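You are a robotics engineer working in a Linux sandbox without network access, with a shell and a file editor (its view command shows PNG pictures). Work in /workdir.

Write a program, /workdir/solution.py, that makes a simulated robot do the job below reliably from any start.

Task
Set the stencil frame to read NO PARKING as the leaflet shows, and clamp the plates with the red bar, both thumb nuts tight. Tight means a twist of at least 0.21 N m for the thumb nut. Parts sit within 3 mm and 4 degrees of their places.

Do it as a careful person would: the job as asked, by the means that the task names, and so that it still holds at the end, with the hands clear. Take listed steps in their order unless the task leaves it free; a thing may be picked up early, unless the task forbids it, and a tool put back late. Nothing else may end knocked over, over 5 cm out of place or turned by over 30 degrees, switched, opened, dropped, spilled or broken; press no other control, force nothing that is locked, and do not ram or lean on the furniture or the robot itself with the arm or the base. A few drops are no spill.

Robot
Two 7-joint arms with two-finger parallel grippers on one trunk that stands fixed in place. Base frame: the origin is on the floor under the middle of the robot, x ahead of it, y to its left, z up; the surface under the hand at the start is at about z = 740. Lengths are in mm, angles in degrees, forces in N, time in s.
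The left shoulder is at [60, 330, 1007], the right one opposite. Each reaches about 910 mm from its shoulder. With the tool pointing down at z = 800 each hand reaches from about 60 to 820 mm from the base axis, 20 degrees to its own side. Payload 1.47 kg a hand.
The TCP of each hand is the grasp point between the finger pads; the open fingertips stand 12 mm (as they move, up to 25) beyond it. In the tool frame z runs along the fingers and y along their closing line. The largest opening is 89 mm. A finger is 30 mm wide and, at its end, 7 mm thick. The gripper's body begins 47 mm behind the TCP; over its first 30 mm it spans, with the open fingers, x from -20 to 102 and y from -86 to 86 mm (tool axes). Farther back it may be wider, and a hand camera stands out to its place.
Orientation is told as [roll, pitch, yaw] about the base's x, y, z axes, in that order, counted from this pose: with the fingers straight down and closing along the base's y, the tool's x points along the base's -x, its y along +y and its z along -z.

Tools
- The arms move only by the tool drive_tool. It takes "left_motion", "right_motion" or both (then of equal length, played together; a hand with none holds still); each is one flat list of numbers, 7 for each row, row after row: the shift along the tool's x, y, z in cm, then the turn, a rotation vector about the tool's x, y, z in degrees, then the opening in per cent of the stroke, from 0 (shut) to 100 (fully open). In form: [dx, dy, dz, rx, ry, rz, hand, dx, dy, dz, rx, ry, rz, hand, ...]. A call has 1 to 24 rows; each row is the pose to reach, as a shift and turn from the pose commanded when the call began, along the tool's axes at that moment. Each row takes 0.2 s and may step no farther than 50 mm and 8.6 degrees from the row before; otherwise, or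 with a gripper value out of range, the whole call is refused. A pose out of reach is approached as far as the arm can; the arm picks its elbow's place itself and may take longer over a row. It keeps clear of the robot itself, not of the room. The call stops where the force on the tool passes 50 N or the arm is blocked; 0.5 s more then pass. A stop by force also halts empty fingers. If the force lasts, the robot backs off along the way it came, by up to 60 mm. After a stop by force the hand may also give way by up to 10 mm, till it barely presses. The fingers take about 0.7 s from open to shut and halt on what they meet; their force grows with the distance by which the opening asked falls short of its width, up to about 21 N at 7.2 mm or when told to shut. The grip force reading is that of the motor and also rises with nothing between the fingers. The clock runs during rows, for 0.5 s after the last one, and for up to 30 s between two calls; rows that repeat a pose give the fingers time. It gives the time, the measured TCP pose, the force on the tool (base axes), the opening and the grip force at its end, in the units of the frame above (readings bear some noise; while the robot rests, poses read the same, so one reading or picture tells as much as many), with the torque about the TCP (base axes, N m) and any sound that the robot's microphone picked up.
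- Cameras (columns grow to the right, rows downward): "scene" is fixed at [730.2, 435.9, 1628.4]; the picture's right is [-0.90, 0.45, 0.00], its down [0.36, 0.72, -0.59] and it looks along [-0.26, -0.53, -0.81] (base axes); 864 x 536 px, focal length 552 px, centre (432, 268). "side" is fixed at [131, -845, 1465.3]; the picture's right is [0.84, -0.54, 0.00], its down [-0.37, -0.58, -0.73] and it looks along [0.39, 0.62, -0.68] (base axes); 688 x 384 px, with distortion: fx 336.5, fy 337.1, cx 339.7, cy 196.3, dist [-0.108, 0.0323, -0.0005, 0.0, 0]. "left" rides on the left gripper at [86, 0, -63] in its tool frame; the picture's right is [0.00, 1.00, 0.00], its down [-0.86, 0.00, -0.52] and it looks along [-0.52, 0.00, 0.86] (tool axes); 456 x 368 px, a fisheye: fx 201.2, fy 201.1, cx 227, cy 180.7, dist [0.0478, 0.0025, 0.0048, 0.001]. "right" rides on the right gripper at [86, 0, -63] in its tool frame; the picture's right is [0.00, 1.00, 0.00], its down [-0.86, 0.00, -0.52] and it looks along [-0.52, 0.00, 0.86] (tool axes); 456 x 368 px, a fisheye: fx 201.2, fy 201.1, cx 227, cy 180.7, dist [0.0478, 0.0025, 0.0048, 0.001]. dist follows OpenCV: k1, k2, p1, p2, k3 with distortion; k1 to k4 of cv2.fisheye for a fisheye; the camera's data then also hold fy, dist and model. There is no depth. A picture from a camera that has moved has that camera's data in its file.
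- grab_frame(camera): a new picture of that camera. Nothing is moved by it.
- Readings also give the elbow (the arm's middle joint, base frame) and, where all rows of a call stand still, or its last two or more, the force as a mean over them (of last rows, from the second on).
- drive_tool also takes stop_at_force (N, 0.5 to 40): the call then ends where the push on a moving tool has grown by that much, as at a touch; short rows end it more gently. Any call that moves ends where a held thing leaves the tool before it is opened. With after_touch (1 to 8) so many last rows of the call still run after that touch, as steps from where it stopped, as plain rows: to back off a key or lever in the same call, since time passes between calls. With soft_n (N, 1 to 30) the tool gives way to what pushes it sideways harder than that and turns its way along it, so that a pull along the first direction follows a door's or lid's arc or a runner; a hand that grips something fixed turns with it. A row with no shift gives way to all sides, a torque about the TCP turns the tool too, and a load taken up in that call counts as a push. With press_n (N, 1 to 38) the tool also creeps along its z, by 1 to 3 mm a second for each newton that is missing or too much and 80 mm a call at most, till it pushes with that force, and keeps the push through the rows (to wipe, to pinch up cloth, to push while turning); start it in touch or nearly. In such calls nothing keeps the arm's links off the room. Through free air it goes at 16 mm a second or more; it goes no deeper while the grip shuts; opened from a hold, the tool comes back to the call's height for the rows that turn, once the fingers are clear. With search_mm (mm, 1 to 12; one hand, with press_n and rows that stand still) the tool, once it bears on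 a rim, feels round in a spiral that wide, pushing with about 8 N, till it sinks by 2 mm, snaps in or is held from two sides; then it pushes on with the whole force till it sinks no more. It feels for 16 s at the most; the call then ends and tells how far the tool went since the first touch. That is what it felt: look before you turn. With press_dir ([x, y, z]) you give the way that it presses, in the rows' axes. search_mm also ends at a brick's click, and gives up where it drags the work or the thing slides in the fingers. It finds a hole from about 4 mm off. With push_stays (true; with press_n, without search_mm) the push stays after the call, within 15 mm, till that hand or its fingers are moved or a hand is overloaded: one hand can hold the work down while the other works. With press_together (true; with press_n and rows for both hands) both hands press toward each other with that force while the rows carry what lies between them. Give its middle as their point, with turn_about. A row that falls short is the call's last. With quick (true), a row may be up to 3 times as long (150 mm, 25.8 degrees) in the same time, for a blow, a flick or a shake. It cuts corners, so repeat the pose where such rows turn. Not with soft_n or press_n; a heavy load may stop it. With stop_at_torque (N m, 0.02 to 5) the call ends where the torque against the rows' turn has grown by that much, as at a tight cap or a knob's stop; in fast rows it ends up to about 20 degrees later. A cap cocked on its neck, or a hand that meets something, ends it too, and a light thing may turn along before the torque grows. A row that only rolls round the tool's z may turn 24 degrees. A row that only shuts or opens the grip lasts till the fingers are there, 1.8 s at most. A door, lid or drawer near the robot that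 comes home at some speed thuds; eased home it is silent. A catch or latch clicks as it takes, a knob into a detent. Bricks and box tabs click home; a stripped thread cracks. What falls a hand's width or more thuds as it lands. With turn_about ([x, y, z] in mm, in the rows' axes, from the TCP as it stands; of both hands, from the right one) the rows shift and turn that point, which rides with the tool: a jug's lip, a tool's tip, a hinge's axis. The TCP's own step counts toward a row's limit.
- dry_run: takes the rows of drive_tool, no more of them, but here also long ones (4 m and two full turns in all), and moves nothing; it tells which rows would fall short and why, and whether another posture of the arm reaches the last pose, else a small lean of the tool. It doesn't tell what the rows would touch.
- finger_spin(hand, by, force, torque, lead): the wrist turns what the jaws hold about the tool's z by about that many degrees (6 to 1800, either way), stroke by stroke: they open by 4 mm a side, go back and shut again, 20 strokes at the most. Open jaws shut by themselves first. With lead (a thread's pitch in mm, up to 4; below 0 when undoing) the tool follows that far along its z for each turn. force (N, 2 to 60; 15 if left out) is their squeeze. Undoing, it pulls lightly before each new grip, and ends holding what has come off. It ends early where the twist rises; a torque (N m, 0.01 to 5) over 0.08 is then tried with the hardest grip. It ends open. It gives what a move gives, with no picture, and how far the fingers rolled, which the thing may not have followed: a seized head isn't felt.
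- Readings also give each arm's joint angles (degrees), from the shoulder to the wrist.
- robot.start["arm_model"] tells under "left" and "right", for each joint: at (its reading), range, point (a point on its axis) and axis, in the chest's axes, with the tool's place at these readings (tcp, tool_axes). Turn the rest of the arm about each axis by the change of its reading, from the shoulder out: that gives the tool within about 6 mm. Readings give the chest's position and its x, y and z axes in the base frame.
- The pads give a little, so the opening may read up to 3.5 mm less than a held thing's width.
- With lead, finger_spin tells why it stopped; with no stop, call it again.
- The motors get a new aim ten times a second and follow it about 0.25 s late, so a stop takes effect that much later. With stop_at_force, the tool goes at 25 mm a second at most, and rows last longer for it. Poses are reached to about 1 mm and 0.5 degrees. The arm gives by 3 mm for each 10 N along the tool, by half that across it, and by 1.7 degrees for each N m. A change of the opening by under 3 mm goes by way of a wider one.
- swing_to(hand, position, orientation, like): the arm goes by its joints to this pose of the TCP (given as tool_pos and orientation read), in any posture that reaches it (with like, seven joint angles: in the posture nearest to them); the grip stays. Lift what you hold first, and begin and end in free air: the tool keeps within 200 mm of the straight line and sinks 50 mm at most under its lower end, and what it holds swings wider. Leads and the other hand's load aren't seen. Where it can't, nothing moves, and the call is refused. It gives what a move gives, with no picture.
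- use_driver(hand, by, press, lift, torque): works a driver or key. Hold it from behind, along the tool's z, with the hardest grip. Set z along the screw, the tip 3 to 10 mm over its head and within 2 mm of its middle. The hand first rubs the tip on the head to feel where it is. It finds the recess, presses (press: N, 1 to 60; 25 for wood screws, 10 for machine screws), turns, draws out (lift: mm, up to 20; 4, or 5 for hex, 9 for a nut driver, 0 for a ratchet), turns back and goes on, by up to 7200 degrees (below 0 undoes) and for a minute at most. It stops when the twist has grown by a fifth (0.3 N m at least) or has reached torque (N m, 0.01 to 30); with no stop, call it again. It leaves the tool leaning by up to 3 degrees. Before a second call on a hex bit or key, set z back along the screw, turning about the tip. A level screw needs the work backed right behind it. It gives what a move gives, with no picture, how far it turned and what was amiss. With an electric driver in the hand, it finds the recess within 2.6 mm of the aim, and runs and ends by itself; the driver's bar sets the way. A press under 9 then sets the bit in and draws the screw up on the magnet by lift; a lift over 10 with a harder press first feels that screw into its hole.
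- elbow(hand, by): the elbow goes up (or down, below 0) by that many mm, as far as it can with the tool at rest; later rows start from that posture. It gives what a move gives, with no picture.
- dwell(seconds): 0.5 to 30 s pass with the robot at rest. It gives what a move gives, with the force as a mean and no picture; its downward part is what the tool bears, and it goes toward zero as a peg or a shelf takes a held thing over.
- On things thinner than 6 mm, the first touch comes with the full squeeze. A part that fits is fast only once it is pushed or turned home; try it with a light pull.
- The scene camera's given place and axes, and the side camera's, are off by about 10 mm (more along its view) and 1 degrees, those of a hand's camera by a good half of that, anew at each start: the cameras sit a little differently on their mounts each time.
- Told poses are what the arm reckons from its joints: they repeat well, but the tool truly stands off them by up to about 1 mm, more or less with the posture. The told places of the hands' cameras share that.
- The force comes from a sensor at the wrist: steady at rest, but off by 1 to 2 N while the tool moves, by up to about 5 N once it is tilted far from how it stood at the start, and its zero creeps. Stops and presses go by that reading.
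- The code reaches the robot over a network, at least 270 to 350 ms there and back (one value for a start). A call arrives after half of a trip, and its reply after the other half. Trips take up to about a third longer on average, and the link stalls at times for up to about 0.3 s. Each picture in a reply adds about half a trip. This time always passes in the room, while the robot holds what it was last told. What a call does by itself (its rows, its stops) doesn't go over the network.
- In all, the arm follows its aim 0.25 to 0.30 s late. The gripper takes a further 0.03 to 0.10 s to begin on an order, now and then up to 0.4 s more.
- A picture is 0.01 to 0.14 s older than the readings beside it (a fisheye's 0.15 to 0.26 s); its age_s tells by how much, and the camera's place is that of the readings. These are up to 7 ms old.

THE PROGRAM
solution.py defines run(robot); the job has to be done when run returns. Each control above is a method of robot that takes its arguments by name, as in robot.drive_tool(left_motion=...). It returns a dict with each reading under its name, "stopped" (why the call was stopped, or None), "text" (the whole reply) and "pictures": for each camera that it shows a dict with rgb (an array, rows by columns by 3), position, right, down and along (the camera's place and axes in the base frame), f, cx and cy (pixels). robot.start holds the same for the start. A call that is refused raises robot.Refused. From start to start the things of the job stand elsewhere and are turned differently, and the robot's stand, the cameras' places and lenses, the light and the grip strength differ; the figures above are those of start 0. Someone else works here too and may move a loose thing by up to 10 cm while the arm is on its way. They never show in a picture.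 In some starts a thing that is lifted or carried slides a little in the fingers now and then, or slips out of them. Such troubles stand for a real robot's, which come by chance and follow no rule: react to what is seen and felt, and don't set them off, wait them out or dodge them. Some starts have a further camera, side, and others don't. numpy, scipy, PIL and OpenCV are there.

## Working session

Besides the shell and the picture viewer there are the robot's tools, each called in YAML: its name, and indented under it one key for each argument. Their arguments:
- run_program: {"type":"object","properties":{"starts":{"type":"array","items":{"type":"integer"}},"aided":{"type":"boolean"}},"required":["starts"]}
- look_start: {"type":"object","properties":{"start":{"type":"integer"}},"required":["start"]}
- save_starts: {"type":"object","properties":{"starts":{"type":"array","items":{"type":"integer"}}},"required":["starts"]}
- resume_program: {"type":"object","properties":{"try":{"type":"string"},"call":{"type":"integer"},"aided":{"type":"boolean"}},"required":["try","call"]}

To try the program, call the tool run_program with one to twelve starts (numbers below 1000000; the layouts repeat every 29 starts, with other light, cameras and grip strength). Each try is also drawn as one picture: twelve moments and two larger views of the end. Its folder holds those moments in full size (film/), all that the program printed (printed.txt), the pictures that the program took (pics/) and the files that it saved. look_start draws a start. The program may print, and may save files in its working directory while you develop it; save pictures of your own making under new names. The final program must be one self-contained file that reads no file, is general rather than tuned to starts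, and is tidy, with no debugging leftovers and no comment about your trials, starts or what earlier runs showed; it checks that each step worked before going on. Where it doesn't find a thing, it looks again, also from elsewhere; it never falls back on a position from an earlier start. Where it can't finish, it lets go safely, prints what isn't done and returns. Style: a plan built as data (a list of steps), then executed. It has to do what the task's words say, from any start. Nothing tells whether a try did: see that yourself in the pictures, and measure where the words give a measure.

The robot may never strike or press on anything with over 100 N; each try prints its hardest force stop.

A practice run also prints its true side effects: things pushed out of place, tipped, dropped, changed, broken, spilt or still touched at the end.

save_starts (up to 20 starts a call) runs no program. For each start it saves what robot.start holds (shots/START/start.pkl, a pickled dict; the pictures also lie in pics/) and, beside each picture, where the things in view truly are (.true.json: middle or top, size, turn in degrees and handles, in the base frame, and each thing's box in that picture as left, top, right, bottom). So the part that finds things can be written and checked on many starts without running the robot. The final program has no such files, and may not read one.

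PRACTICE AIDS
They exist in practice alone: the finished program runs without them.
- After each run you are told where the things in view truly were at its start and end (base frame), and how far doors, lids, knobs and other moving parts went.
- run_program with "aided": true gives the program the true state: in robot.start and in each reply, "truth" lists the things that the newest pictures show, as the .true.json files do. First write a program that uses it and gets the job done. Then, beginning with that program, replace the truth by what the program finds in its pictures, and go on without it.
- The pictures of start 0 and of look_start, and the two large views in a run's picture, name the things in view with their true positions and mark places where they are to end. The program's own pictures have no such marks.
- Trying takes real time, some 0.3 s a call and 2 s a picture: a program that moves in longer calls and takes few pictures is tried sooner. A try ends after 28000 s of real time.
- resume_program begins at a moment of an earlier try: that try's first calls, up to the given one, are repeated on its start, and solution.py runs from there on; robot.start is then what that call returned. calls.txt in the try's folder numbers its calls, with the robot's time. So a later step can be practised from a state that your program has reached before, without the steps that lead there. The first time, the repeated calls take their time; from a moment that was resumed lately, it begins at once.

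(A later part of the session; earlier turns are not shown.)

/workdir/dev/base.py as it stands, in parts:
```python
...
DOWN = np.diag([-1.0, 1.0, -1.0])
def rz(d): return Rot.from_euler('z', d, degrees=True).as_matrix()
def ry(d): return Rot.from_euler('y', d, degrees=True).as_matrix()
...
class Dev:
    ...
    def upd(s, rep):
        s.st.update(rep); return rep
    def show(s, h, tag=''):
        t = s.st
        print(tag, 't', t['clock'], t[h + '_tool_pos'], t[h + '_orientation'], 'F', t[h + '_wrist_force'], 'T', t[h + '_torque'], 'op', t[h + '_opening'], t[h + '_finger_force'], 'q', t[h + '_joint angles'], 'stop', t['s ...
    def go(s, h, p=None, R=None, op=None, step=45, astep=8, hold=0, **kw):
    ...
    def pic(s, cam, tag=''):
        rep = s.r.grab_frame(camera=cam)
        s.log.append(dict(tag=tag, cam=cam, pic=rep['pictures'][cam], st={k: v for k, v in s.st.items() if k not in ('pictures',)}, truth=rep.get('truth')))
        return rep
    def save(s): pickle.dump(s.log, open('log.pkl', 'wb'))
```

```bash
cd /workdir && cat > dev/cam.py <<'EOF'
import numpy as np, cv2, pickle
def project(pic, P):
    P = np.asarray(P, float)
    A = np.stack([pic['right'], pic['down'], pic['along']], 1)
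    q = (P - pic['position']) @ A
    if pic.get('model') == 'fisheye':
        r = np.hypot(q[..., 0], q[..., 1]) + 1e-9; th = np.arctan2(r, q[..., 2]); k = pic['dist']; t2 = th * th
        s = th * (1 + t2 * (k[0] + t2 * (k[1] + t2 * (k[2] + t2 * k[3])))) / r
        x, y = q[..., 0] * s, q[..., 1] * s
    else:
        x, y = q[..., 0] / q[..., 2], q[..., 1] / q[..., 2]
        if 'dist' in pic:
            k1, k2, p1, p2, k3 = pic['dist']; r2 = x * x + y * y; g = 1 + r2 * (k1 + r2 * (k2 + r2 * k3))
            x, y = x * g + 2 * p1 * x * y + p2 * (r2 + 2 * x * x), y * g + p1 * (r2 + 2 * y * y) + 2 * p2 * x * y
    return np.stack([x * pic['f'] + pic['cx'], y * pic.get('fy', pic['f']) + pic['cy']], -1)
def warp(pic, o, u, v, w, h, res):
    a, b = np.meshgrid((np.arange(int(w / res)) * res - w / 2), (np.arange(int(h / res)) * res - h / 2))
    P = np.array(o) + a[..., None] * np.array(u) + b[..., None] * np.array(v)
    m = project(pic, P).astype(np.float32)
    return cv2.remap(pic['rgb'][:, :, ::-1], m[..., 0], m[..., 1], cv2.INTER_CUBIC)
def grid(ims, n):
    ims = list(ims)
    while len(ims) % n: ims.append(np.zeros_like(ims[0]))
    return np.vstack([np.hstack(ims[i:i + n]) for i in range(0, len(ims), n)])
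EOF
python3 -c "
import sys; sys.path.insert(0,'dev')
from cam import *; from base import *
L=pickle.load(open('runs/004_start0/log.pkl','rb'))
c = np.array([768, -162, 873.]); up = rz(10) @ np.array([0.53, 0, 0.85]); side = rz(10) @ np.array([0, 1., 0])
ims=[]
for e in L[:9]:
    _,u,v=e['tag'].split()
    ims.append(warp(e['pic'],c+up*(float(v)-5)+side*float(u),-side,-up,180,125,0.3))
cv2.imwrite('v/a.png',grid(ims,3))
cv2.imwrite('v/b.png',grid([cv2.resize(e['pic']['rgb'][:,:,::-1],None,fx=2,fy=2,interpolation=cv2.INTER_CUBIC) for e in [L[10],L[11],L[12],L[14]]],2))
"
```

```text
(no output)
```

View /workdir/v/a.png

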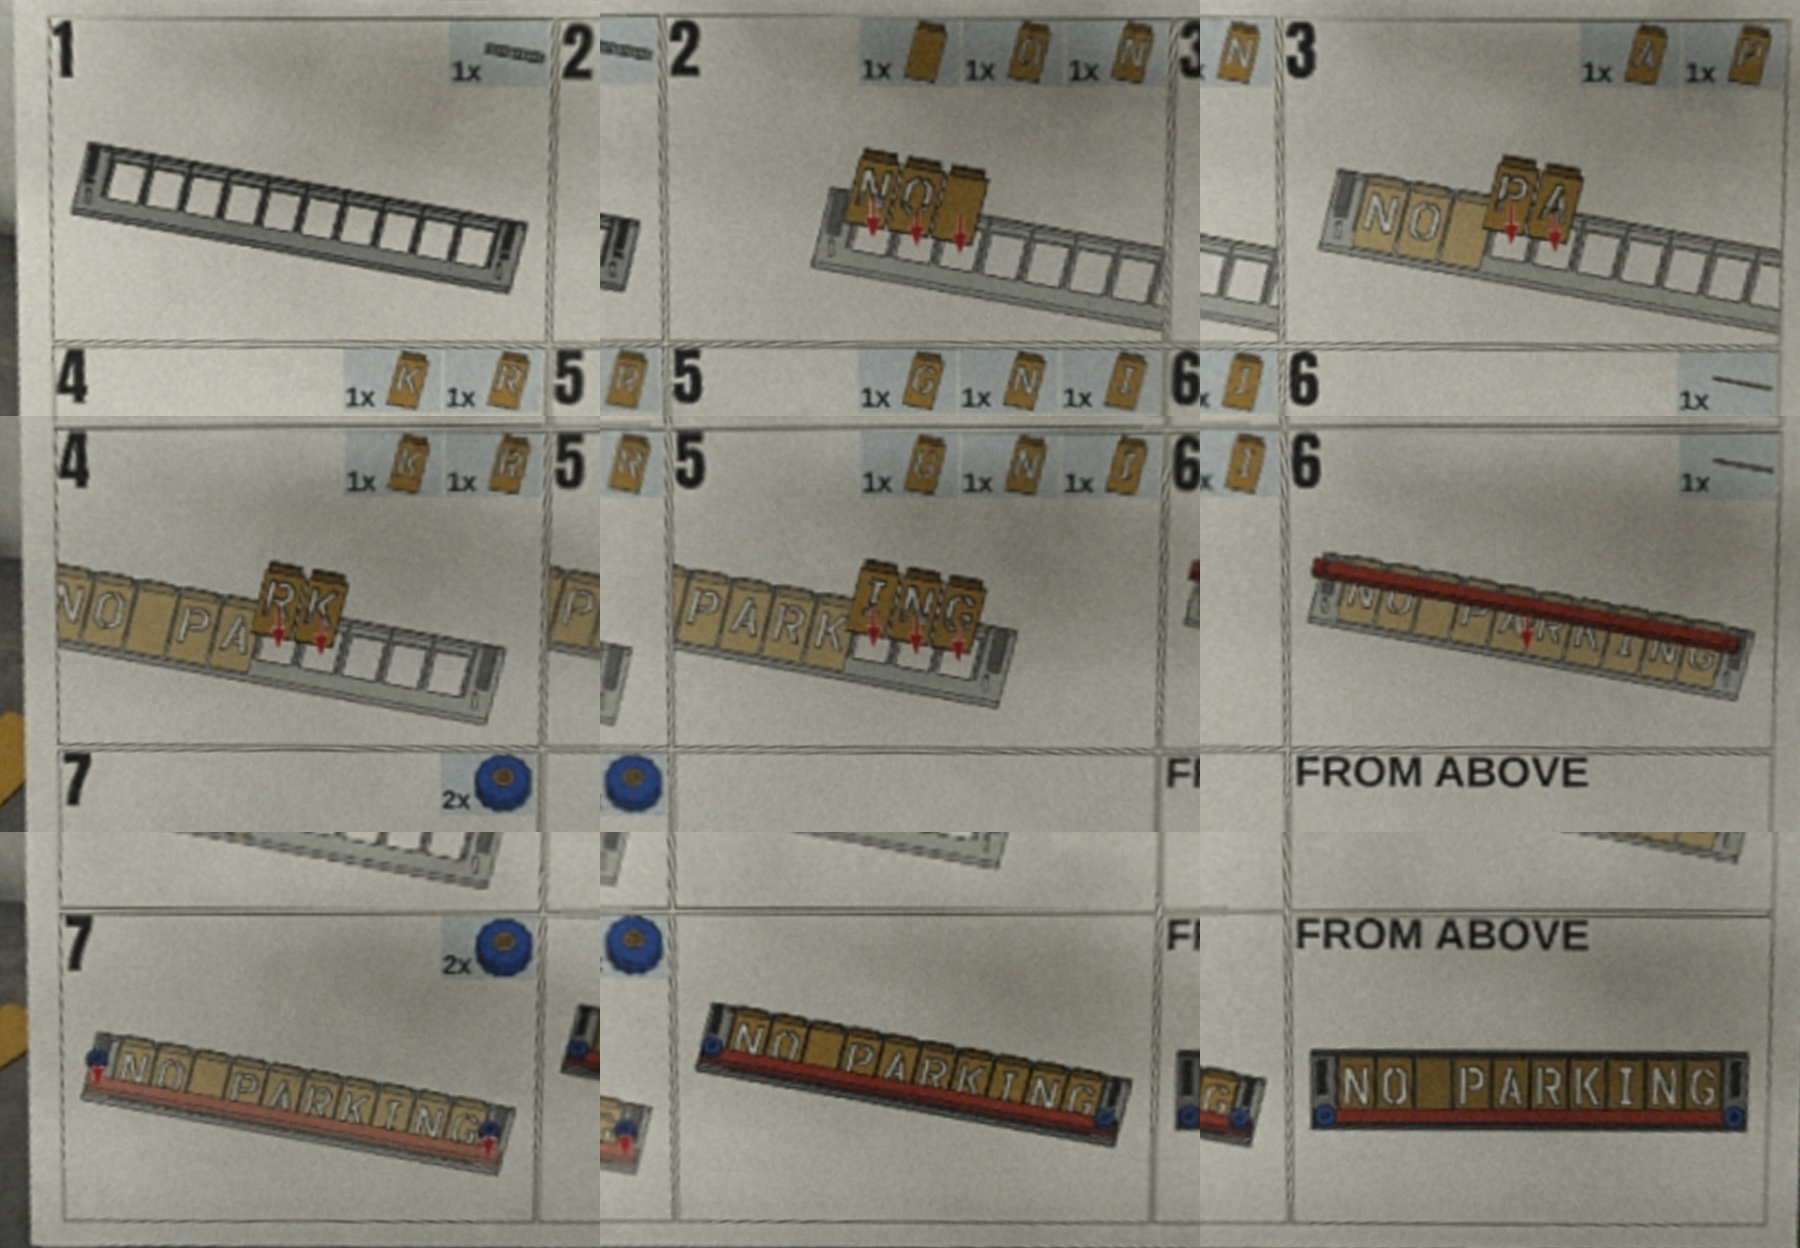

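View /workdir/v/b.png

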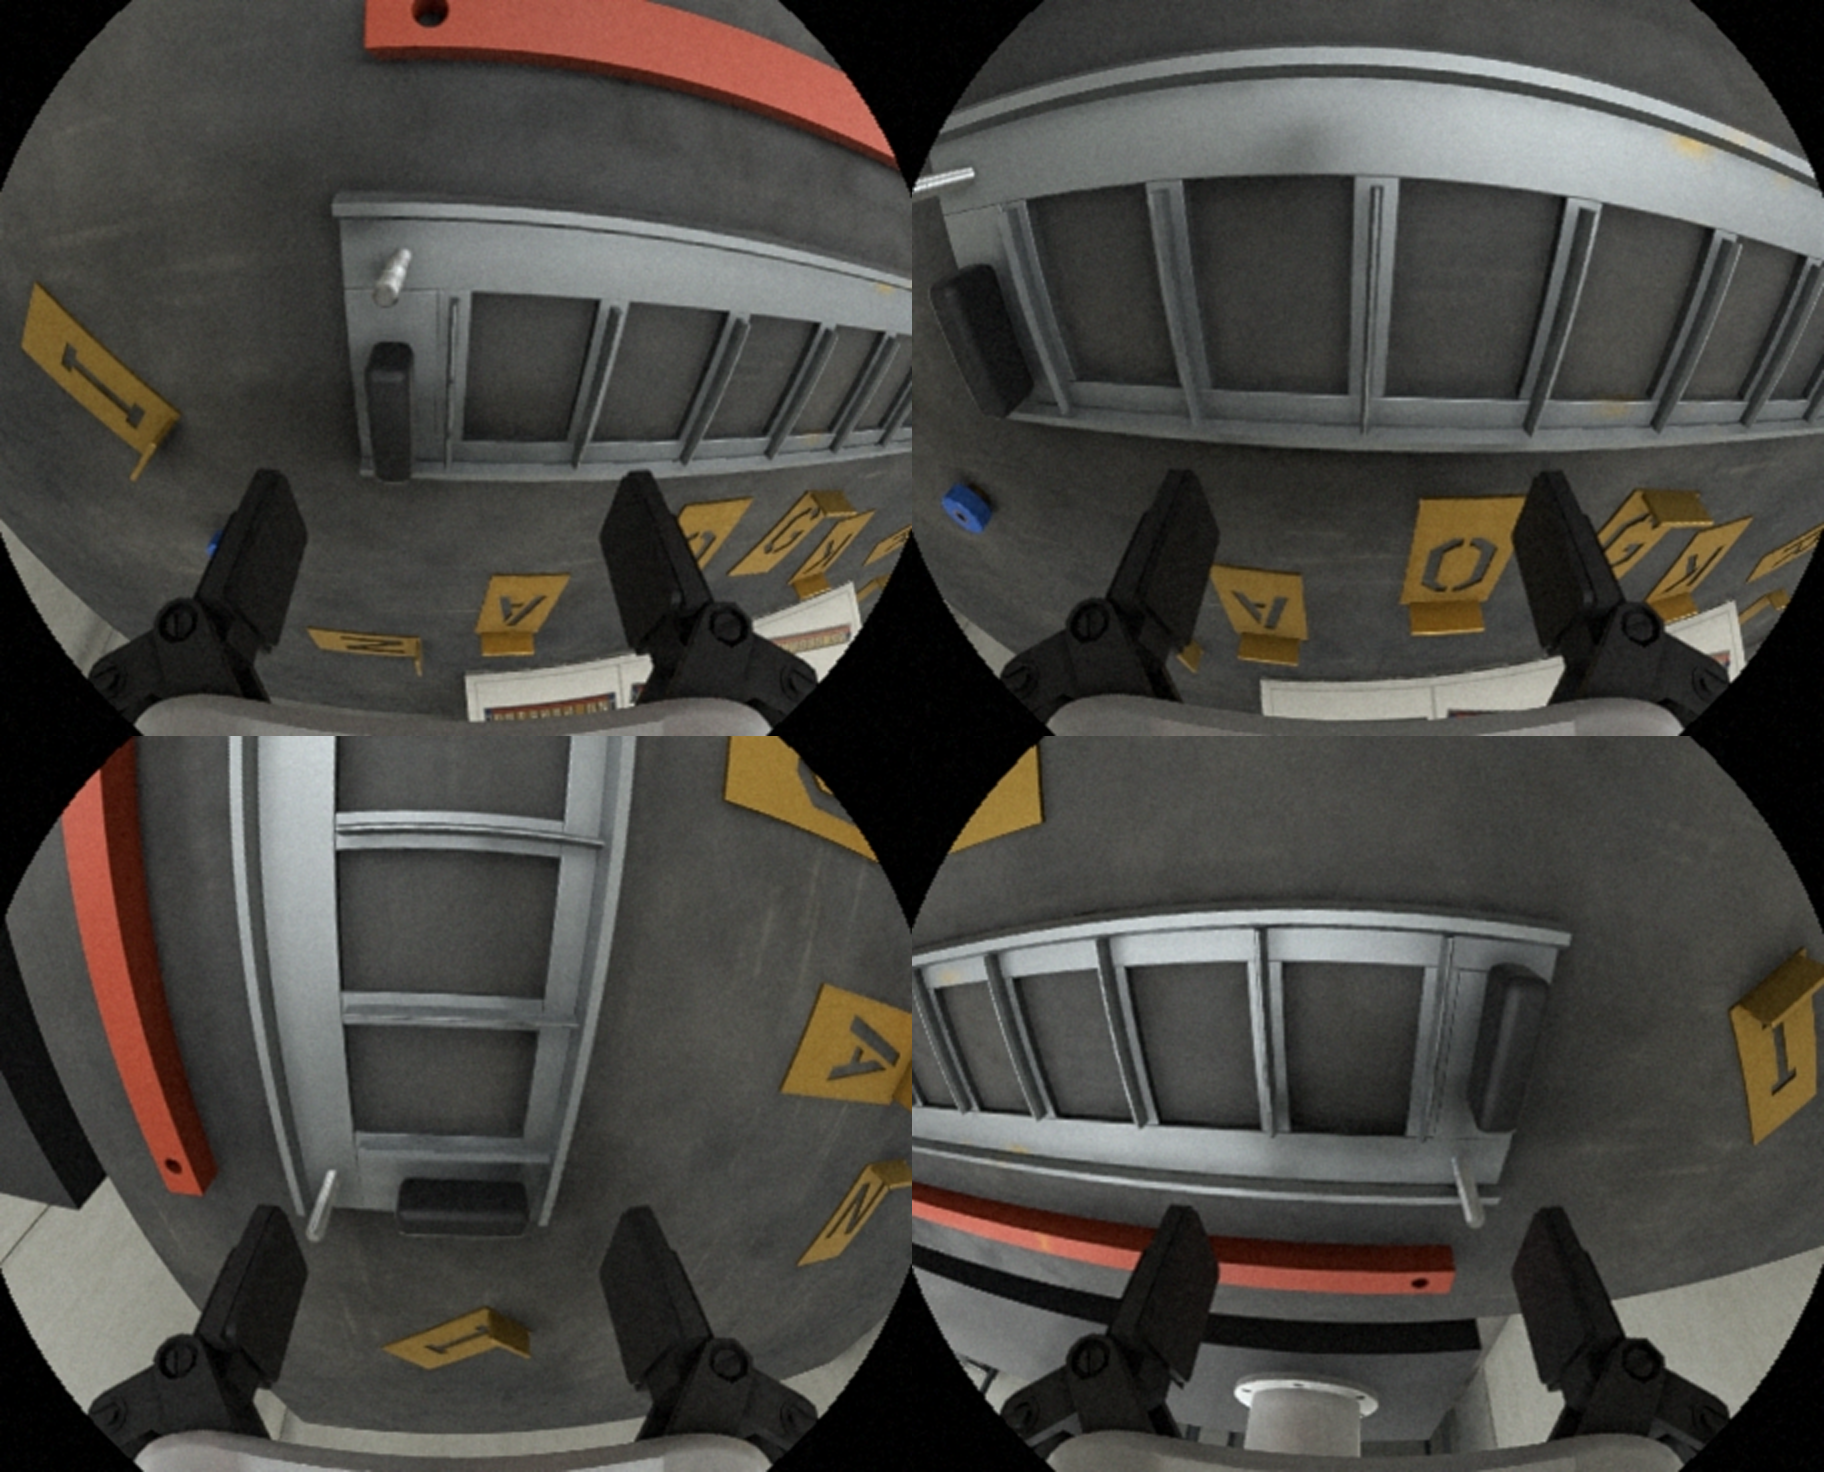

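```bash
cd /workdir && python3 -c "
import sys; sys.path.insert(0,'dev')
from cam import *; from base import *
L=pickle.load(open('runs/004_start0/log.pkl','rb'))
print([(i,e['tag']) for i,e in enumerate(L)])
cv2.imwrite('v/b.png',grid([cv2.resize(e['pic']['rgb'][:,:,::-1],None,fx=2,fy=2,interpolation=cv2.INTER_CUBIC) for e in [L[18],L[19],L[24],L[26]]],2))
"
```

```text
[(0, 'leaf 130 75'), (1, 'leaf 0 75'), (2, 'leaf -130 75'), (3, 'leaf 130 -15'), (4, 'leaf 0 -15'), (5, 'leaf -130 -15'), (6, 'leaf 130 -85'), (7, 'leaf 0 -85'), (8, 'leaf -130 -85'), (9, '[430, -400, 830] 0'), (10, '[400, -400, 800] 0'), (11, '[440, -300, 780] 0'), (12, '[390, -400, 800] -90'), (13, '[350, -330, 800] -90'), (14, '[350, -380, 800] -180'), (15, '[370, -300, 800] -180'), (16, '[370, -300, 900] -180'), (17, '[514, -256, 830] -180'), (18, '[540, -290, 790] -90'), (19, '[560, -256, 790] 0'), (20, '[540, -520, 790] 0'), (21, '[499, -520, 790] 0'), (22, '[310, -400, 790] 0'), (23, 'op50'), (24, 'op25'), (25, 'op10'), (26, 'op0'), (27, ''), (28, '')]
```

View /workdir/v/b.png

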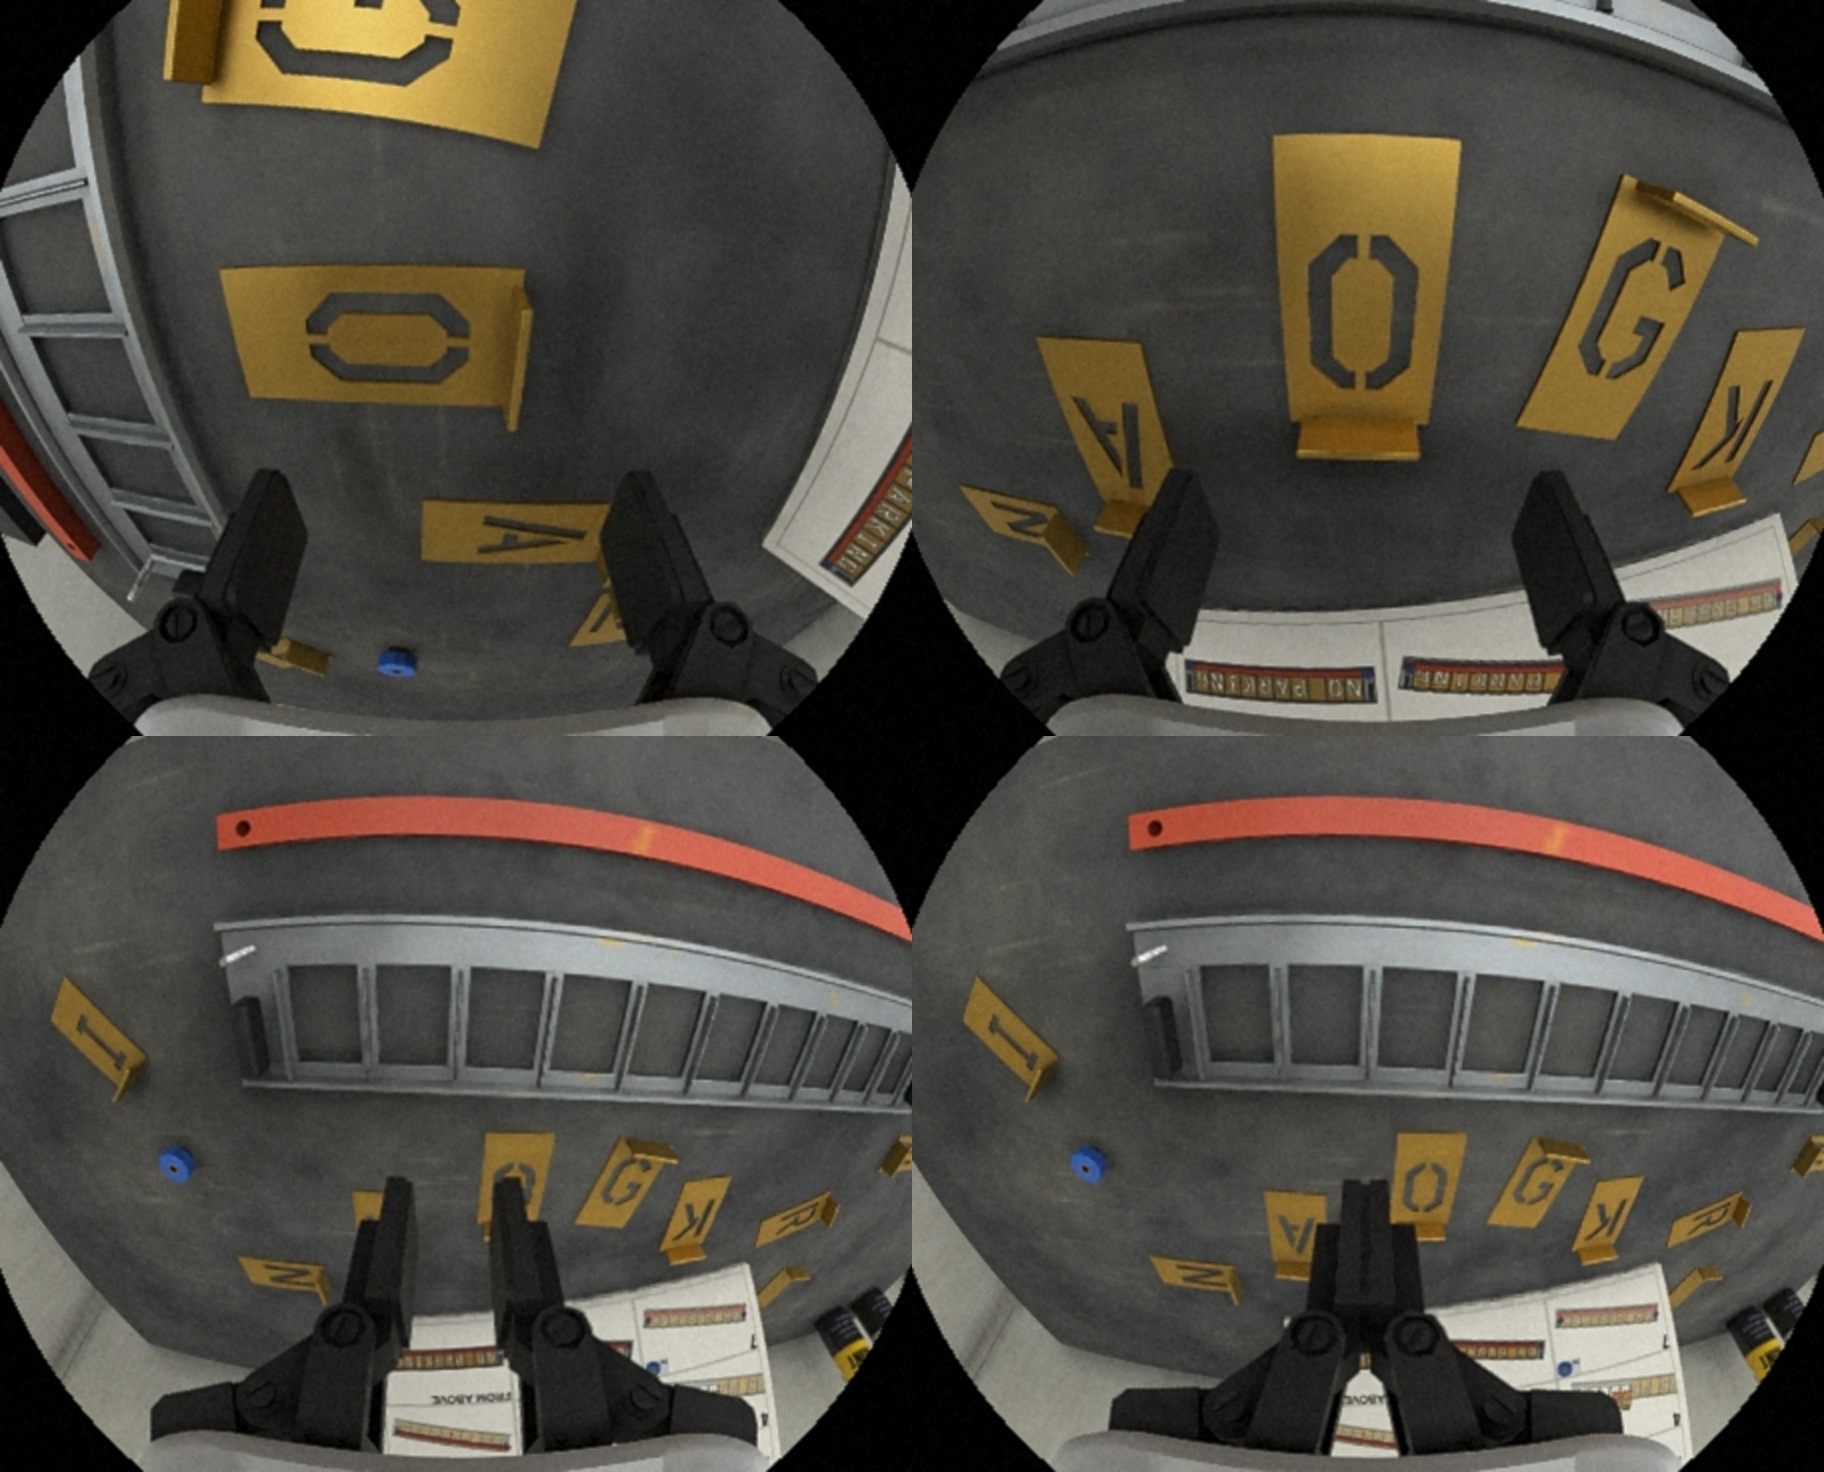

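```bash
cd /workdir && cat >> dev/base.py <<'EOF'
class Kin:
    def __init__(s, start, h):
        m = start['arm_model'][h]
        C = np.array(start['chest axes']).T; c = np.array(start['chest position'])
        s.at = np.array(m['at']); s.rng = np.array(m['range'])
        s.pts = np.array(m['point']) @ C.T + c; s.ax = np.array(m['axis']) @ C.T
        s.ax /= np.linalg.norm(s.ax, axis=1)[:, None]
        s.tcp = C @ m['tcp'] + c; s.R = C @ np.array(m['tool_axes']).T
    def fk(s, q):
        R, t = np.eye(3), np.zeros(3); P, A = [], []
        Rs = Rot.from_rotvec(s.ax * (q - s.at)[:, None], degrees=True).as_matrix()
        for Ri, p, a in zip(Rs, s.pts, s.ax):
            P.append(R @ p + t); A.append(R @ a)
            t = t + R @ (p - Ri @ p); R = R @ Ri
        return R @ s.tcp + t, R @ s.R, np.array(P), np.array(A)
    def ik(s, p, R):
        d = p - s.pts[0]
        q = np.array([np.degrees(np.arctan2(d[1], d[0])) * s.ax[0, 2], 20, 0, 110, 0, 50, 0.])
        _, R0, _, A = s.fk(q)
        q[6] = np.degrees(np.arctan2(np.cross(R0[:, 0], R[:, 0]) @ A[6], R0[:, 0] @ R[:, 0]))
        for i in range(60):
            p0, R0, P, A = s.fk(q)
            e = np.r_[p - p0, 300 * Rot.from_matrix(R @ R0.T).as_rotvec()]
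            if np.linalg.norm(e) < 0.1: return q
            J = np.vstack([np.cross(A, p0 - P).T, 300 * A.T]); J[:, 2] = 0
            dq = np.degrees(J.T @ np.linalg.solve(J @ J.T + 25 * np.eye(6), e))
            q += dq * min(1, 20 / np.abs(dq).max())
        return None
def swing(d, h, p, R):
    k = Kin(d.r.start, h) if 'arm_model' in d.r.start else None
    p = np.array(p, float); q = k.ik(p, R)
    o = Rot.from_matrix(R @ DOWN).as_euler('xyz', degrees=True)
    try:
        rep = d.upd(d.r.swing_to(hand=h, position=p.tolist(), orientation=o.tolist(), like=q.tolist()))
    except d.r.Refused as e:
        print('refused', e); return
    d.cmd[h] = (p, R)
    d.show(h, f'swing {p} {np.round(o)} {np.round(q)}')
    return rep
EOF
cat > dev/e2.py <<'EOF'
def run(robot):
    d = Dev(robot)
    T = robot.start['truth']
    h = 'right'
    rep = swing(d, 'left', [350, 400, 950], rz(90) @ DOWN); print(rep['text'])
    def view(h, tgt, yaw, height, lean=0, back=60, tag=''):
        R = rz(yaw) @ ry(lean) @ DOWN
        cam = np.array([tgt[0], tgt[1], 740 + height]) + rz(yaw) @ np.array([-back, 0, 0])
        p = cam - R @ np.array([86, 0, -63.])
        if np.linalg.norm(p - d.cmd[h][0]) > 60 or not np.allclose(R, d.cmd[h][1]):
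            d.go(h, [*d.cmd[h][0][:2], max(860, d.cmd[h][0][2])])
            swing(d, h, [p[0], p[1], max(p[2], 860)], R)
        d.go(h, p, R, hold=1); d.pic(h, tag)
    for t in T:
        if 'plate' in t['name'] and t['centre'][1] < 0:
            view(h, t['centre'], -60, 115, back=10, tag=t['name'])
    for yaw in (-45, -135, -225, -300):
        view(h, [540, -290], yaw, 170, back=50, tag='cal')
    view(h, [540, -290], -90, 200, lean=25, back=0, tag='cal')
    view(h, [540, -290], -90, 130, lean=-20, back=120, tag='cal')
    view(h, [499, -520], -90, 100, back=80, tag='nut')
    view(h, [499, -520], -90, 100, back=0, tag='nut')
    view(h, [499, -520], -90, 60, lean=-25, back=70, tag='nut')
    stud = [344, -418]
    view(h, stud, -270, 120, back=0, tag='stud')
    view(h, stud, -270, 120, back=80, tag='stud')
    view(h, [378, -418], -270, 65, lean=-30, back=60, tag='stud')
    view(h, [378, -380], -180, 65, lean=-30, back=90, tag='stud')
    view(h, [378, -380], -180, 120, back=0, tag='stud')
    view(h, [378, -350], -90, 120, back=0, tag='stud')
    view(h, [385, -200], -90, 120, back=0, tag='frame')
    view(h, [385, -100], -90, 120, back=0, tag='frame')
    view(h, [388, -145], -20, 260, back=0, tag='frame')
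    view(h, [277, -408], -270, 100, back=0, tag='bar')
    view(h, [277, -408], -270, 100, back=60, tag='bar')
    # small moves
    d.go(h, [*d.cmd[h][0][:2], 860])
    swing(d, h, [520, -440, 860], rz(-90) @ DOWN)
    d.go(h, [520, -440, 790]); d.show(h, 'base')
    for dx, dy in [(0.3, 0), (0.6, 0), (1, 0), (0.7, 0), (0.3, 0), (0, 0), (0, 0.3), (0, 0.6), (0, 1.0), (0, 0.7), (0, 0.3), (0, 0), (0,-1), (0,0)]:
        d.go(h, [520 + dx, -440 + dy, 790]); print(dx, dy, d.st[h + '_tool_pos'], d.st[h + '_orientation'])
    for op in (100, 45, 30, 15, 4):
        d.go(h, [520, -440, 775], op=op, hold=3)
        rep = d.go(h, [520, -440, 745], step=1.5, stop_at_force=3); d.show(h, f'touch {op}')
        d.upd(robot.dwell(seconds=0.5)); d.show(h)
        d.go(h, [520, -440, 775]); d.show(h); d.pic(h, f'op{op}')
    print(rep['text'])
    d.go(h, [400, -440, 950], op=100)
    h = 'left'
    for t in T:
        if 'plate' in t['name'] and t['centre'][1] > 0 and 'blank' not in t['name']:
            view(h, t['centre'], 100, 115, back=10, tag=t['name'])
    for yaw in (45, 135, 225, 300):
        view(h, [450, 200], yaw, 170, back=50, tag='cal')
    stud = [363, 130]
    view(h, stud, 270, 120, back=0, tag='stud')
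    view(h, stud, 270, 120, back=80, tag='stud')
    view(h, [395, 60], 180, 120, back=0, tag='stud')
    view(h, [388, -100], 30, 260, back=0, tag='frame')
    d.save()
EOF
cat dev/base.py dev/e2.py > solution.py; python3 -c "
import sys; sys.path.insert(0,'dev')
from base import *
st=pickle.load(open('shots/0/start.pkl','rb'))
for h,y,s in (('left',90,1),('right',-90,-1)):
    k=Kin(st,h); print(k.ik(np.array([500,200*s,800.]),rz(y)@DOWN), k.ik(np.array([250,330*s,770.]),rz(y)@DOWN))
    p,R,P,A=k.fk(np.zeros(7)); print(np.round(P),np.round(A,2),p)
"
```

```text
[ 1.64653002e+01  1.35623984e+01  0.00000000e+00  1.30671764e+02
  8.98689024e-04  3.57581668e+01 -7.35098532e+01] [ 4.16667064e-02 -3.36153372e+01  0.00000000e+00  1.84916886e+02
 -4.97103646e-03  2.86907962e+01 -8.99301210e+01]
[[  60.  330. 1007.]
 [  60.  330. 1007.]
 [  60.  330. 1300.]
 [ 113.  330. 1300.]
 [  35.  330. 1642.]
 [  35.  330. 1642.]
 [ -41.  330. 1739.]] [[ 0.  0. -1.]
 [ 0.  1.  0.]
 [-0.  0. -1.]
 [ 0.  1.  0.]
 [-0.  0. -1.]
 [ 0.  1.  0.]
 [-0.  0. -1.]] [ -40.63797552  330.11874206 1889.16368656]
[ 1.64537495e+01  1.35722931e+01  0.00000000e+00  1.30655737e+02
 -5.77786326e-03  3.57705149e+01 -7.35644177e+01] [-4.49340878e-02 -3.36006816e+01  0.00000000e+00  1.84880096e+02
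 -7.80730606e-03  2.87191127e+01 -9.00603623e+01]
[[  60. -330. 1007.]
 [  60. -330. 1007.]
 [  60. -330. 1300.]
 [ 112. -330. 1300.]
 [  35. -330. 1642.]
 [  35. -330. 1642.]
 [ -41. -330. 1739.]] [[ 0.  0.  1.]
 [ 0.  1.  0.]
 [-0. -0.  1.]
 [ 0.  1.  0.]
 [-0. -0.  1.]
 [ 0.  1. -0.]
 [ 0.  0.  1.]] [ -41.26539765 -329.73281853 1889.25608214]
```

run_program:
  starts: [0]
  aided: true

```text
start 0: the program ran to its end; ended at 278 s after 190 calls; force stops 0; side effects: none; picture: runs/005_start0/film.png
truly, at the start (base frame, mm): stencil frame middle [388.0, -145.0, 758.0], turned -92.0 degrees; letter n plate middle [511.0, 211.0, 750.0], turned 176.0 degrees; letter o plate middle [514.0, -256.0, 750.0], turned -91.0 degrees; blank plate middle [732.0, 123.0, 750.0], turned 80.0 degrees; letter p plate middle [354.0, 286.0, 750.0], turned -20.0 degrees; letter a plate middle [571.0, -357.0, 750.0], turned -94.0 degrees; letter r plate middle [589.0, 58.0, 750.0], turned 21.0 degrees; letter k plate middle [563.0, -85.0, 750.0], turned -85.0 degrees; letter i plate middle [392.0, -566.0, 750.0], turned -48.0 degrees; letter n plate middle [651.0, -470.0, 750.0], turned -1.0 degrees; letter g plate middle [521.0, -169.0, 750.0], turned 78.0 degrees; clamp bar middle [287.0, -134.0, 748.0], turned -92.0 degrees; thumb nut middle [234.0, 31.0, 749.0], turned 154.0 degrees; thumb nut middle [499.0, -520.0, 749.0], turned -150.0 degrees; leaflet middle [781.0, -164.0, 873.0], turned -80.0 degrees
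truly, at the end (base frame, mm): stencil frame middle [388.0, -145.0, 758.0], turned -92.0 degrees; letter n plate middle [511.0, 211.0, 750.0], turned 176.0 degrees; letter o plate middle [514.0, -256.0, 750.0], turned -91.0 degrees; blank plate middle [732.0, 123.0, 750.0], turned 80.0 degrees; letter p plate middle [354.0, 286.0, 750.0], turned -20.0 degrees; letter a plate middle [571.0, -357.0, 750.0], turned -94.0 degrees; letter r plate middle [589.0, 58.0, 750.0], turned 21.0 degrees; letter k plate middle [563.0, -85.0, 750.0], turned -85.0 degrees; letter i plate middle [392.0, -566.0, 750.0], turned -48.0 degrees; letter n plate middle [651.0, -470.0, 750.0], turned -1.0 degrees; letter g plate middle [521.0, -169.0, 750.0], turned 78.0 degrees; clamp bar middle [287.0, -134.0, 748.0], turned -92.0 degrees; thumb nut middle [234.0, 31.0, 749.0], turned 154.0 degrees; thumb nut middle [499.0, -520.0, 749.0], turned -150.0 degrees; leaflet middle [781.0, -164.0, 873.0], turned -80.0 degrees
    ] [  0.   0. 100.] [ -6. -28.   0. 163.  -0.  46. -86.] t 225.6 [340.5, 360.5, 860.4] [-0.3, 0.0, 100.1] F [0.1, -0.5, -0.2] T [0.08, 0.01, 0.0] op 88.8 0.1 q [-4.9, -28.8, -1.4, 162.8, -0.9, 45.7, -85.4] stop None
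swing [575.8027385  132.84538923 860.        ] [  0.   0. 100.] [ 21.  22.   0. 106.   0.  52. -59.] t 231.0 [576.4, 132.6, 859.8] [0.0, -0.1, 100.1] F [0.0, -0.5, -0.1] T [0.07, -0.01, -0.01] op 88.8 0.0 q [19.3, 22.3, 1.8, 106.0, -1.0, 51.8, -58.3] stop None
swing [475.45584412 225.45584412 860.        ] [ 0.  0. 45.] [  14.    1.    0.  135.   -0.   44. -121.] t 236.8 [475.2, 225.6, 860.1] [-0.3, -0.2, 44.9] F [-0.1, -0.4, -0.1] T [0.06, -0.01, -0.01] op 88.8 0.0 q [11.9, 0.9, 2.3, 135.1, -0.1, 43.6, -120.8] stop None
swing [424.54415588 225.45584412 860.        ] [  0.   0. 135.] [ 16.  -8.   0. 145.  -0.  43. -29.] t 242.5 [424.1, 225.5, 860.3] [-0.2, 0.0, 135.1] F [-0.4, -0.6, -0.3] T [0.09, -0.06, -0.01] op 88.8 0.0 q [15.6, -7.8, 0.5, 144.8, -0.1, 43.0, -28.8] stop None
swing [424.54415588 174.54415588 860.        ] [   0.    0. -135.] [ 23.  -5.   0. 141.  -0.  43.  68.] t 248.4 [424.4, 174.5, 859.9] [-0.1, 0.0, -134.8] F [-0.4, -0.5, -0.2] T [0.08, -0.06, -0.01] op 88.8 0.1 q [23.6, -4.5, -0.4, 141.3, -0.1, 43.3, 68.4] stop None
swing [468.         168.82308546 860.        ] [  0.   0. -60.] [ 22.   3.   0. 133.  -0.  44. 142.] t 253.8 [468.1, 168.7, 860.1] [-0.2, -0.1, -60.0] F [-0.3, -0.4, 0.0] T [0.05, -0.04, 0.0] op 88.8 0.0 q [21.3, 3.0, 0.2, 132.4, 0.3, 44.7, 141.3] stop None
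swing [363.  44. 860.] [  0.   0. -90.] [ 43.  -1.   0. 137.  -0.  44. 133.] t 258.4 [362.9, 43.7, 860.3] [0.1, 0.0, -90.1] F [-0.2, -0.1, 0.0] T [0.02, -0.02, 0.0] op 88.8 0.0 q [31.8, -1.0, 11.6, 137.2, 0.1, 43.7, 133.2] stop None
swing [363. 124. 860.] [  0.   0. -90.] [ 34. -10.   0. 147.  -0.  43. 124.] t 263.1 [363.2, 123.7, 859.7] [0.0, -0.1, -90.1] F [-0.3, -0.7, -0.1] T [0.1, -0.04, -0.01] op 88.8 0.0 q [33.7, -10.0, 0.5, 147.1, 0.3, 42.9, 123.9] stop None
swing [309.  60. 860.] [  0.   0. 180.] [ 47. -10.   0. 147.  -0.  43.  47.] t 269.0 [309.0, 59.8, 860.0] [-0.1, 0.1, 179.7] F [-0.4, -0.2, -0.1] T [0.04, -0.05, 0.0] op 88.8 0.0 q [45.1, -10.0, 2.4, 147.0, 0.4, 42.9, 46.8] stop None
swing [462.47818473 -57.         937.        ] [ 0.  0. 30.] [  44.   18.    0.   98.    0.   63. -106.] t 276.3 [462.7, -56.5, 936.8] [0.2, 0.0, 30.0] F [-0.2, -0.4, -0.2] T [0.06, -0.04, -0.01] op 88.8 0.0 q [41.8, 18.3, 2.4, 98.4, -0.9, 63.4, -105.5] stop None
```

```bash
cd /workdir; grep -v '^swing' runs/005_start0/printed.txt | grep -v -E '^(left|right|chest)' | cut -c1-260; python3 -c "
import sys; sys.path.insert(0,'dev')
from cam import *; from base import *
L=pickle.load(open('runs/005_start0/log.pkl','rb'))
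print([(i,e['tag']) for i,e in enumerate(L)])
def crop(i,P,r=55):
    pic=L[i]['pic']; u,v=project(pic,P)
    return cv2.resize(cv2.getRectSubPix(pic['rgb'][:,:,::-1].copy(),(2*r,2*r),(round(u)+.5,round(v)+.5)),(440,440),interpolation=cv2.INTER_CUBIC)
n=[499,-520,750]; s=[344,-418,760]
cv2.imwrite('v/b.png',grid([crop(12,n,40),crop(13,n,40),crop(14,n),crop(15,s,40),crop(16,s,40),crop(17,s),crop(17,[420,-400,748]),crop(18,[400,-400,748]),crop(18,[400,-350,748]),crop(19,[400,-400,748]),crop(24,[277,-408,756],40),crop(25,[277,-408,756],40)],4))
"
```

```text
clock: 2.6
base t 159.0 [520.1, -440.0, 791.1] [-0.1, 0.0, -90.1] F [0.1, 0.4, 0.3] T [-0.05, 0.0, -0.01] op 88.8 0.1 q [-11.0, 17.0, -2.5, 127.6, 1.2, 35.6, -104.2] stop None
0.3 0 [520.5, -440.3, 790.6] [-0.1, 0.0, -90.1]
0.6 0 [520.5, -440.3, 790.6] [-0.1, 0.0, -90.1]
1 0 [520.5, -440.3, 790.6] [-0.1, 0.0, -90.1]
0.7 0 [520.5, -440.3, 790.6] [-0.1, 0.0, -90.1]
0.3 0 [520.5, -440.3, 790.6] [-0.1, 0.0, -90.1]
0 0 [520.5, -440.3, 790.6] [-0.1, 0.0, -90.1]
0 0.3 [520.5, -440.3, 790.6] [-0.1, 0.0, -90.1]
0 0.6 [519.6, -439.8, 790.7] [-0.1, 0.0, -90.1]
0 1.0 [519.9, -438.9, 790.7] [-0.1, 0.0, -90.1]
0 0.7 [519.8, -439.1, 790.6] [-0.1, 0.0, -90.1]
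0 0.3 [519.5, -440.1, 790.6] [-0.1, 0.0, -90.1]
0 0 [519.5, -440.0, 790.7] [-0.1, 0.0, -90.1]
0 -1 [520.0, -441.3, 790.6] [-0.1, 0.0, -90.1]
0 0 [520.5, -440.0, 790.6] [-0.1, 0.0, -90.1]
touch 100 t 180.2 [520.5, -439.8, 752.6] [-0.1, 0.0, -90.1] F [-0.1, 0.1, 0.4] T [-0.01, 0.0, 0.02] op 88.8 0.1 q [-13.7, 22.4, 0.2, 127.8, -0.3, 29.9, -103.1] stop stopped in row 17 (right hand): the force on the tool changed by as much as was asked; the comm
 t 181.5 [520.6, -439.8, 752.6] [-0.1, 0.0, -90.1] F [-0.1, 0.1, 0.4] T [-0.02, -0.01, 0.01] op 88.8 0.0 q [-13.7, 22.4, 0.2, 127.8, -0.3, 29.9, -103.1] stop None
 t 182.6 [519.4, -440.2, 774.5] [-0.1, 0.0, -90.1] F [-0.3, 0.2, 0.1] T [-0.03, -0.03, 0.01] op 88.8 0.1 q [-13.8, 19.1, 0.3, 128.0, -0.3, 33.0, -103.2] stop None
touch 45 t 188.0 [519.9, -440.3, 764.1] [-0.1, 0.0, -90.1] F [0.0, -0.2, 0.2] T [0.04, 0.01, 0.01] op 39.9 0.1 q [-13.9, 20.6, 0.4, 127.9, -0.4, 31.6, -103.1] stop stopped in row 9 (right hand): the force on the tool changed by as much as was asked; the comman
 t 189.3 [520.0, -440.3, 764.1] [-0.1, 0.0, -90.1] F [-0.1, -0.2, 0.1] T [0.03, -0.01, 0.01] op 39.9 0.1 q [-13.9, 20.6, 0.4, 127.9, -0.4, 31.6, -103.1] stop None
 t 190.4 [519.3, -440.3, 774.9] [-0.1, 0.0, -90.1] F [-0.1, -0.2, 0.1] T [0.03, -0.02, 0.0] op 39.9 0.0 q [-13.9, 19.1, 0.4, 127.9, -0.4, 33.1, -103.1] stop None
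touch 30 t 195.4 [520.0, -440.4, 765.1] [-0.1, 0.0, -90.1] F [-0.2, -0.2, 0.3] T [0.03, -0.01, 0.01] op 26.1 0.0 q [-14.0, 20.5, 0.5, 127.9, -0.4, 31.7, -103.1] stop stopped in row 9 (right hand): the force on the tool changed by as much as was asked; the comm
 t 196.8 [520.1, -440.4, 765.2] [-0.1, 0.0, -90.1] F [0.0, -0.4, 0.0] T [0.06, -0.01, 0.01] op 26.1 0.0 q [-14.0, 20.5, 0.5, 127.8, -0.4, 31.7, -103.1] stop None
 t 197.9 [519.4, -439.1, 775.1] [-0.1, 0.0, -90.1] F [0.1, -0.2, 0.1] T [0.02, 0.01, 0.0] op 26.4 0.0 q [-13.9, 18.9, 0.6, 128.1, -0.4, 33.1, -102.9] stop None
touch 15 t 202.9 [520.2, -439.4, 765.3] [-0.1, 0.0, -90.1] F [-0.6, -0.1, 0.4] T [0.03, -0.07, 0.01] op 13.2 0.0 q [-14.0, 20.5, 0.6, 127.8, -0.5, 31.8, -102.9] stop stopped in row 9 (right hand): the force on the tool changed by as much as was asked; the comm
 t 204.3 [520.3, -439.4, 765.3] [-0.1, 0.0, -90.1] F [-0.4, 0.0, 0.2] T [0.01, -0.08, 0.0] op 13.2 0.0 q [-14.0, 20.5, 0.6, 127.8, -0.5, 31.8, -102.9] stop None
 t 205.4 [519.3, -440.7, 775.0] [-0.1, 0.0, -90.1] F [-0.1, 0.1, 0.2] T [-0.02, -0.03, 0.01] op 13.2 0.0 q [-14.1, 19.0, 0.6, 128.0, -0.5, 33.1, -103.1] stop None
touch 4 t 210.5 [519.8, -440.3, 764.9] [-0.1, 0.0, -90.1] F [0.1, -0.3, 0.8] T [0.05, 0.01, 0.01] op 4.3 0.1 q [-14.1, 20.5, 0.6, 127.9, -0.5, 31.7, -103.0] stop stopped in row 9 (right hand): the force on the tool changed by as much as was asked; the commande
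 t 211.8 [519.8, -440.3, 764.9] [-0.1, 0.0, -90.1] F [0.2, -0.2, 0.6] T [0.04, 0.02, 0.01] op 4.3 0.1 q [-14.1, 20.5, 0.6, 127.9, -0.5, 31.7, -103.0] stop None
 t 212.9 [519.8, -439.2, 775.0] [-0.1, 0.0, -90.1] F [-0.1, -0.1, 0.3] T [0.02, -0.01, 0.0] op 4.3 0.0 q [-14.1, 19.0, 0.7, 127.9, -0.5, 33.1, -102.9] stop None
clock: 210.5
stopped in row 9 (right hand): the force on the tool changed by as much as was asked; the commanded pose now lies on the row's line, as far along as the tool got
[(0, 'letter o plate'), (1, 'letter a plate'), (2, 'letter k plate'), (3, 'letter i plate'), (4, 'letter n plate'), (5, 'letter g plate'), (6, 'cal'), (7, 'cal'), (8, 'cal'), (9, 'cal'), (10, 'cal'), (11, 'cal'), (12, 'nut'), (13, 'nut'), (14, 'nut'), (15, 'stud'), (16, 'stud'), (17, 'stud'), (18, 'stud'), (19, 'stud'), (20, 'stud'), (21, 'frame'), (22, 'frame'), (23, 'frame'), (24, 'bar'), (25, 'bar'), (26, 'op100'), (27, 'op45'), (28, 'op30'), (29, 'op15'), (30, 'op4'), (31, 'letter n plate'), (32, 'letter p plate'), (33, 'letter r plate'), (34, 'cal'), (35, 'cal'), (36, 'cal'), (37, 'cal'), (38, 'stud'), (39, 'stud'), (40, 'stud'), (41, 'frame')]
```

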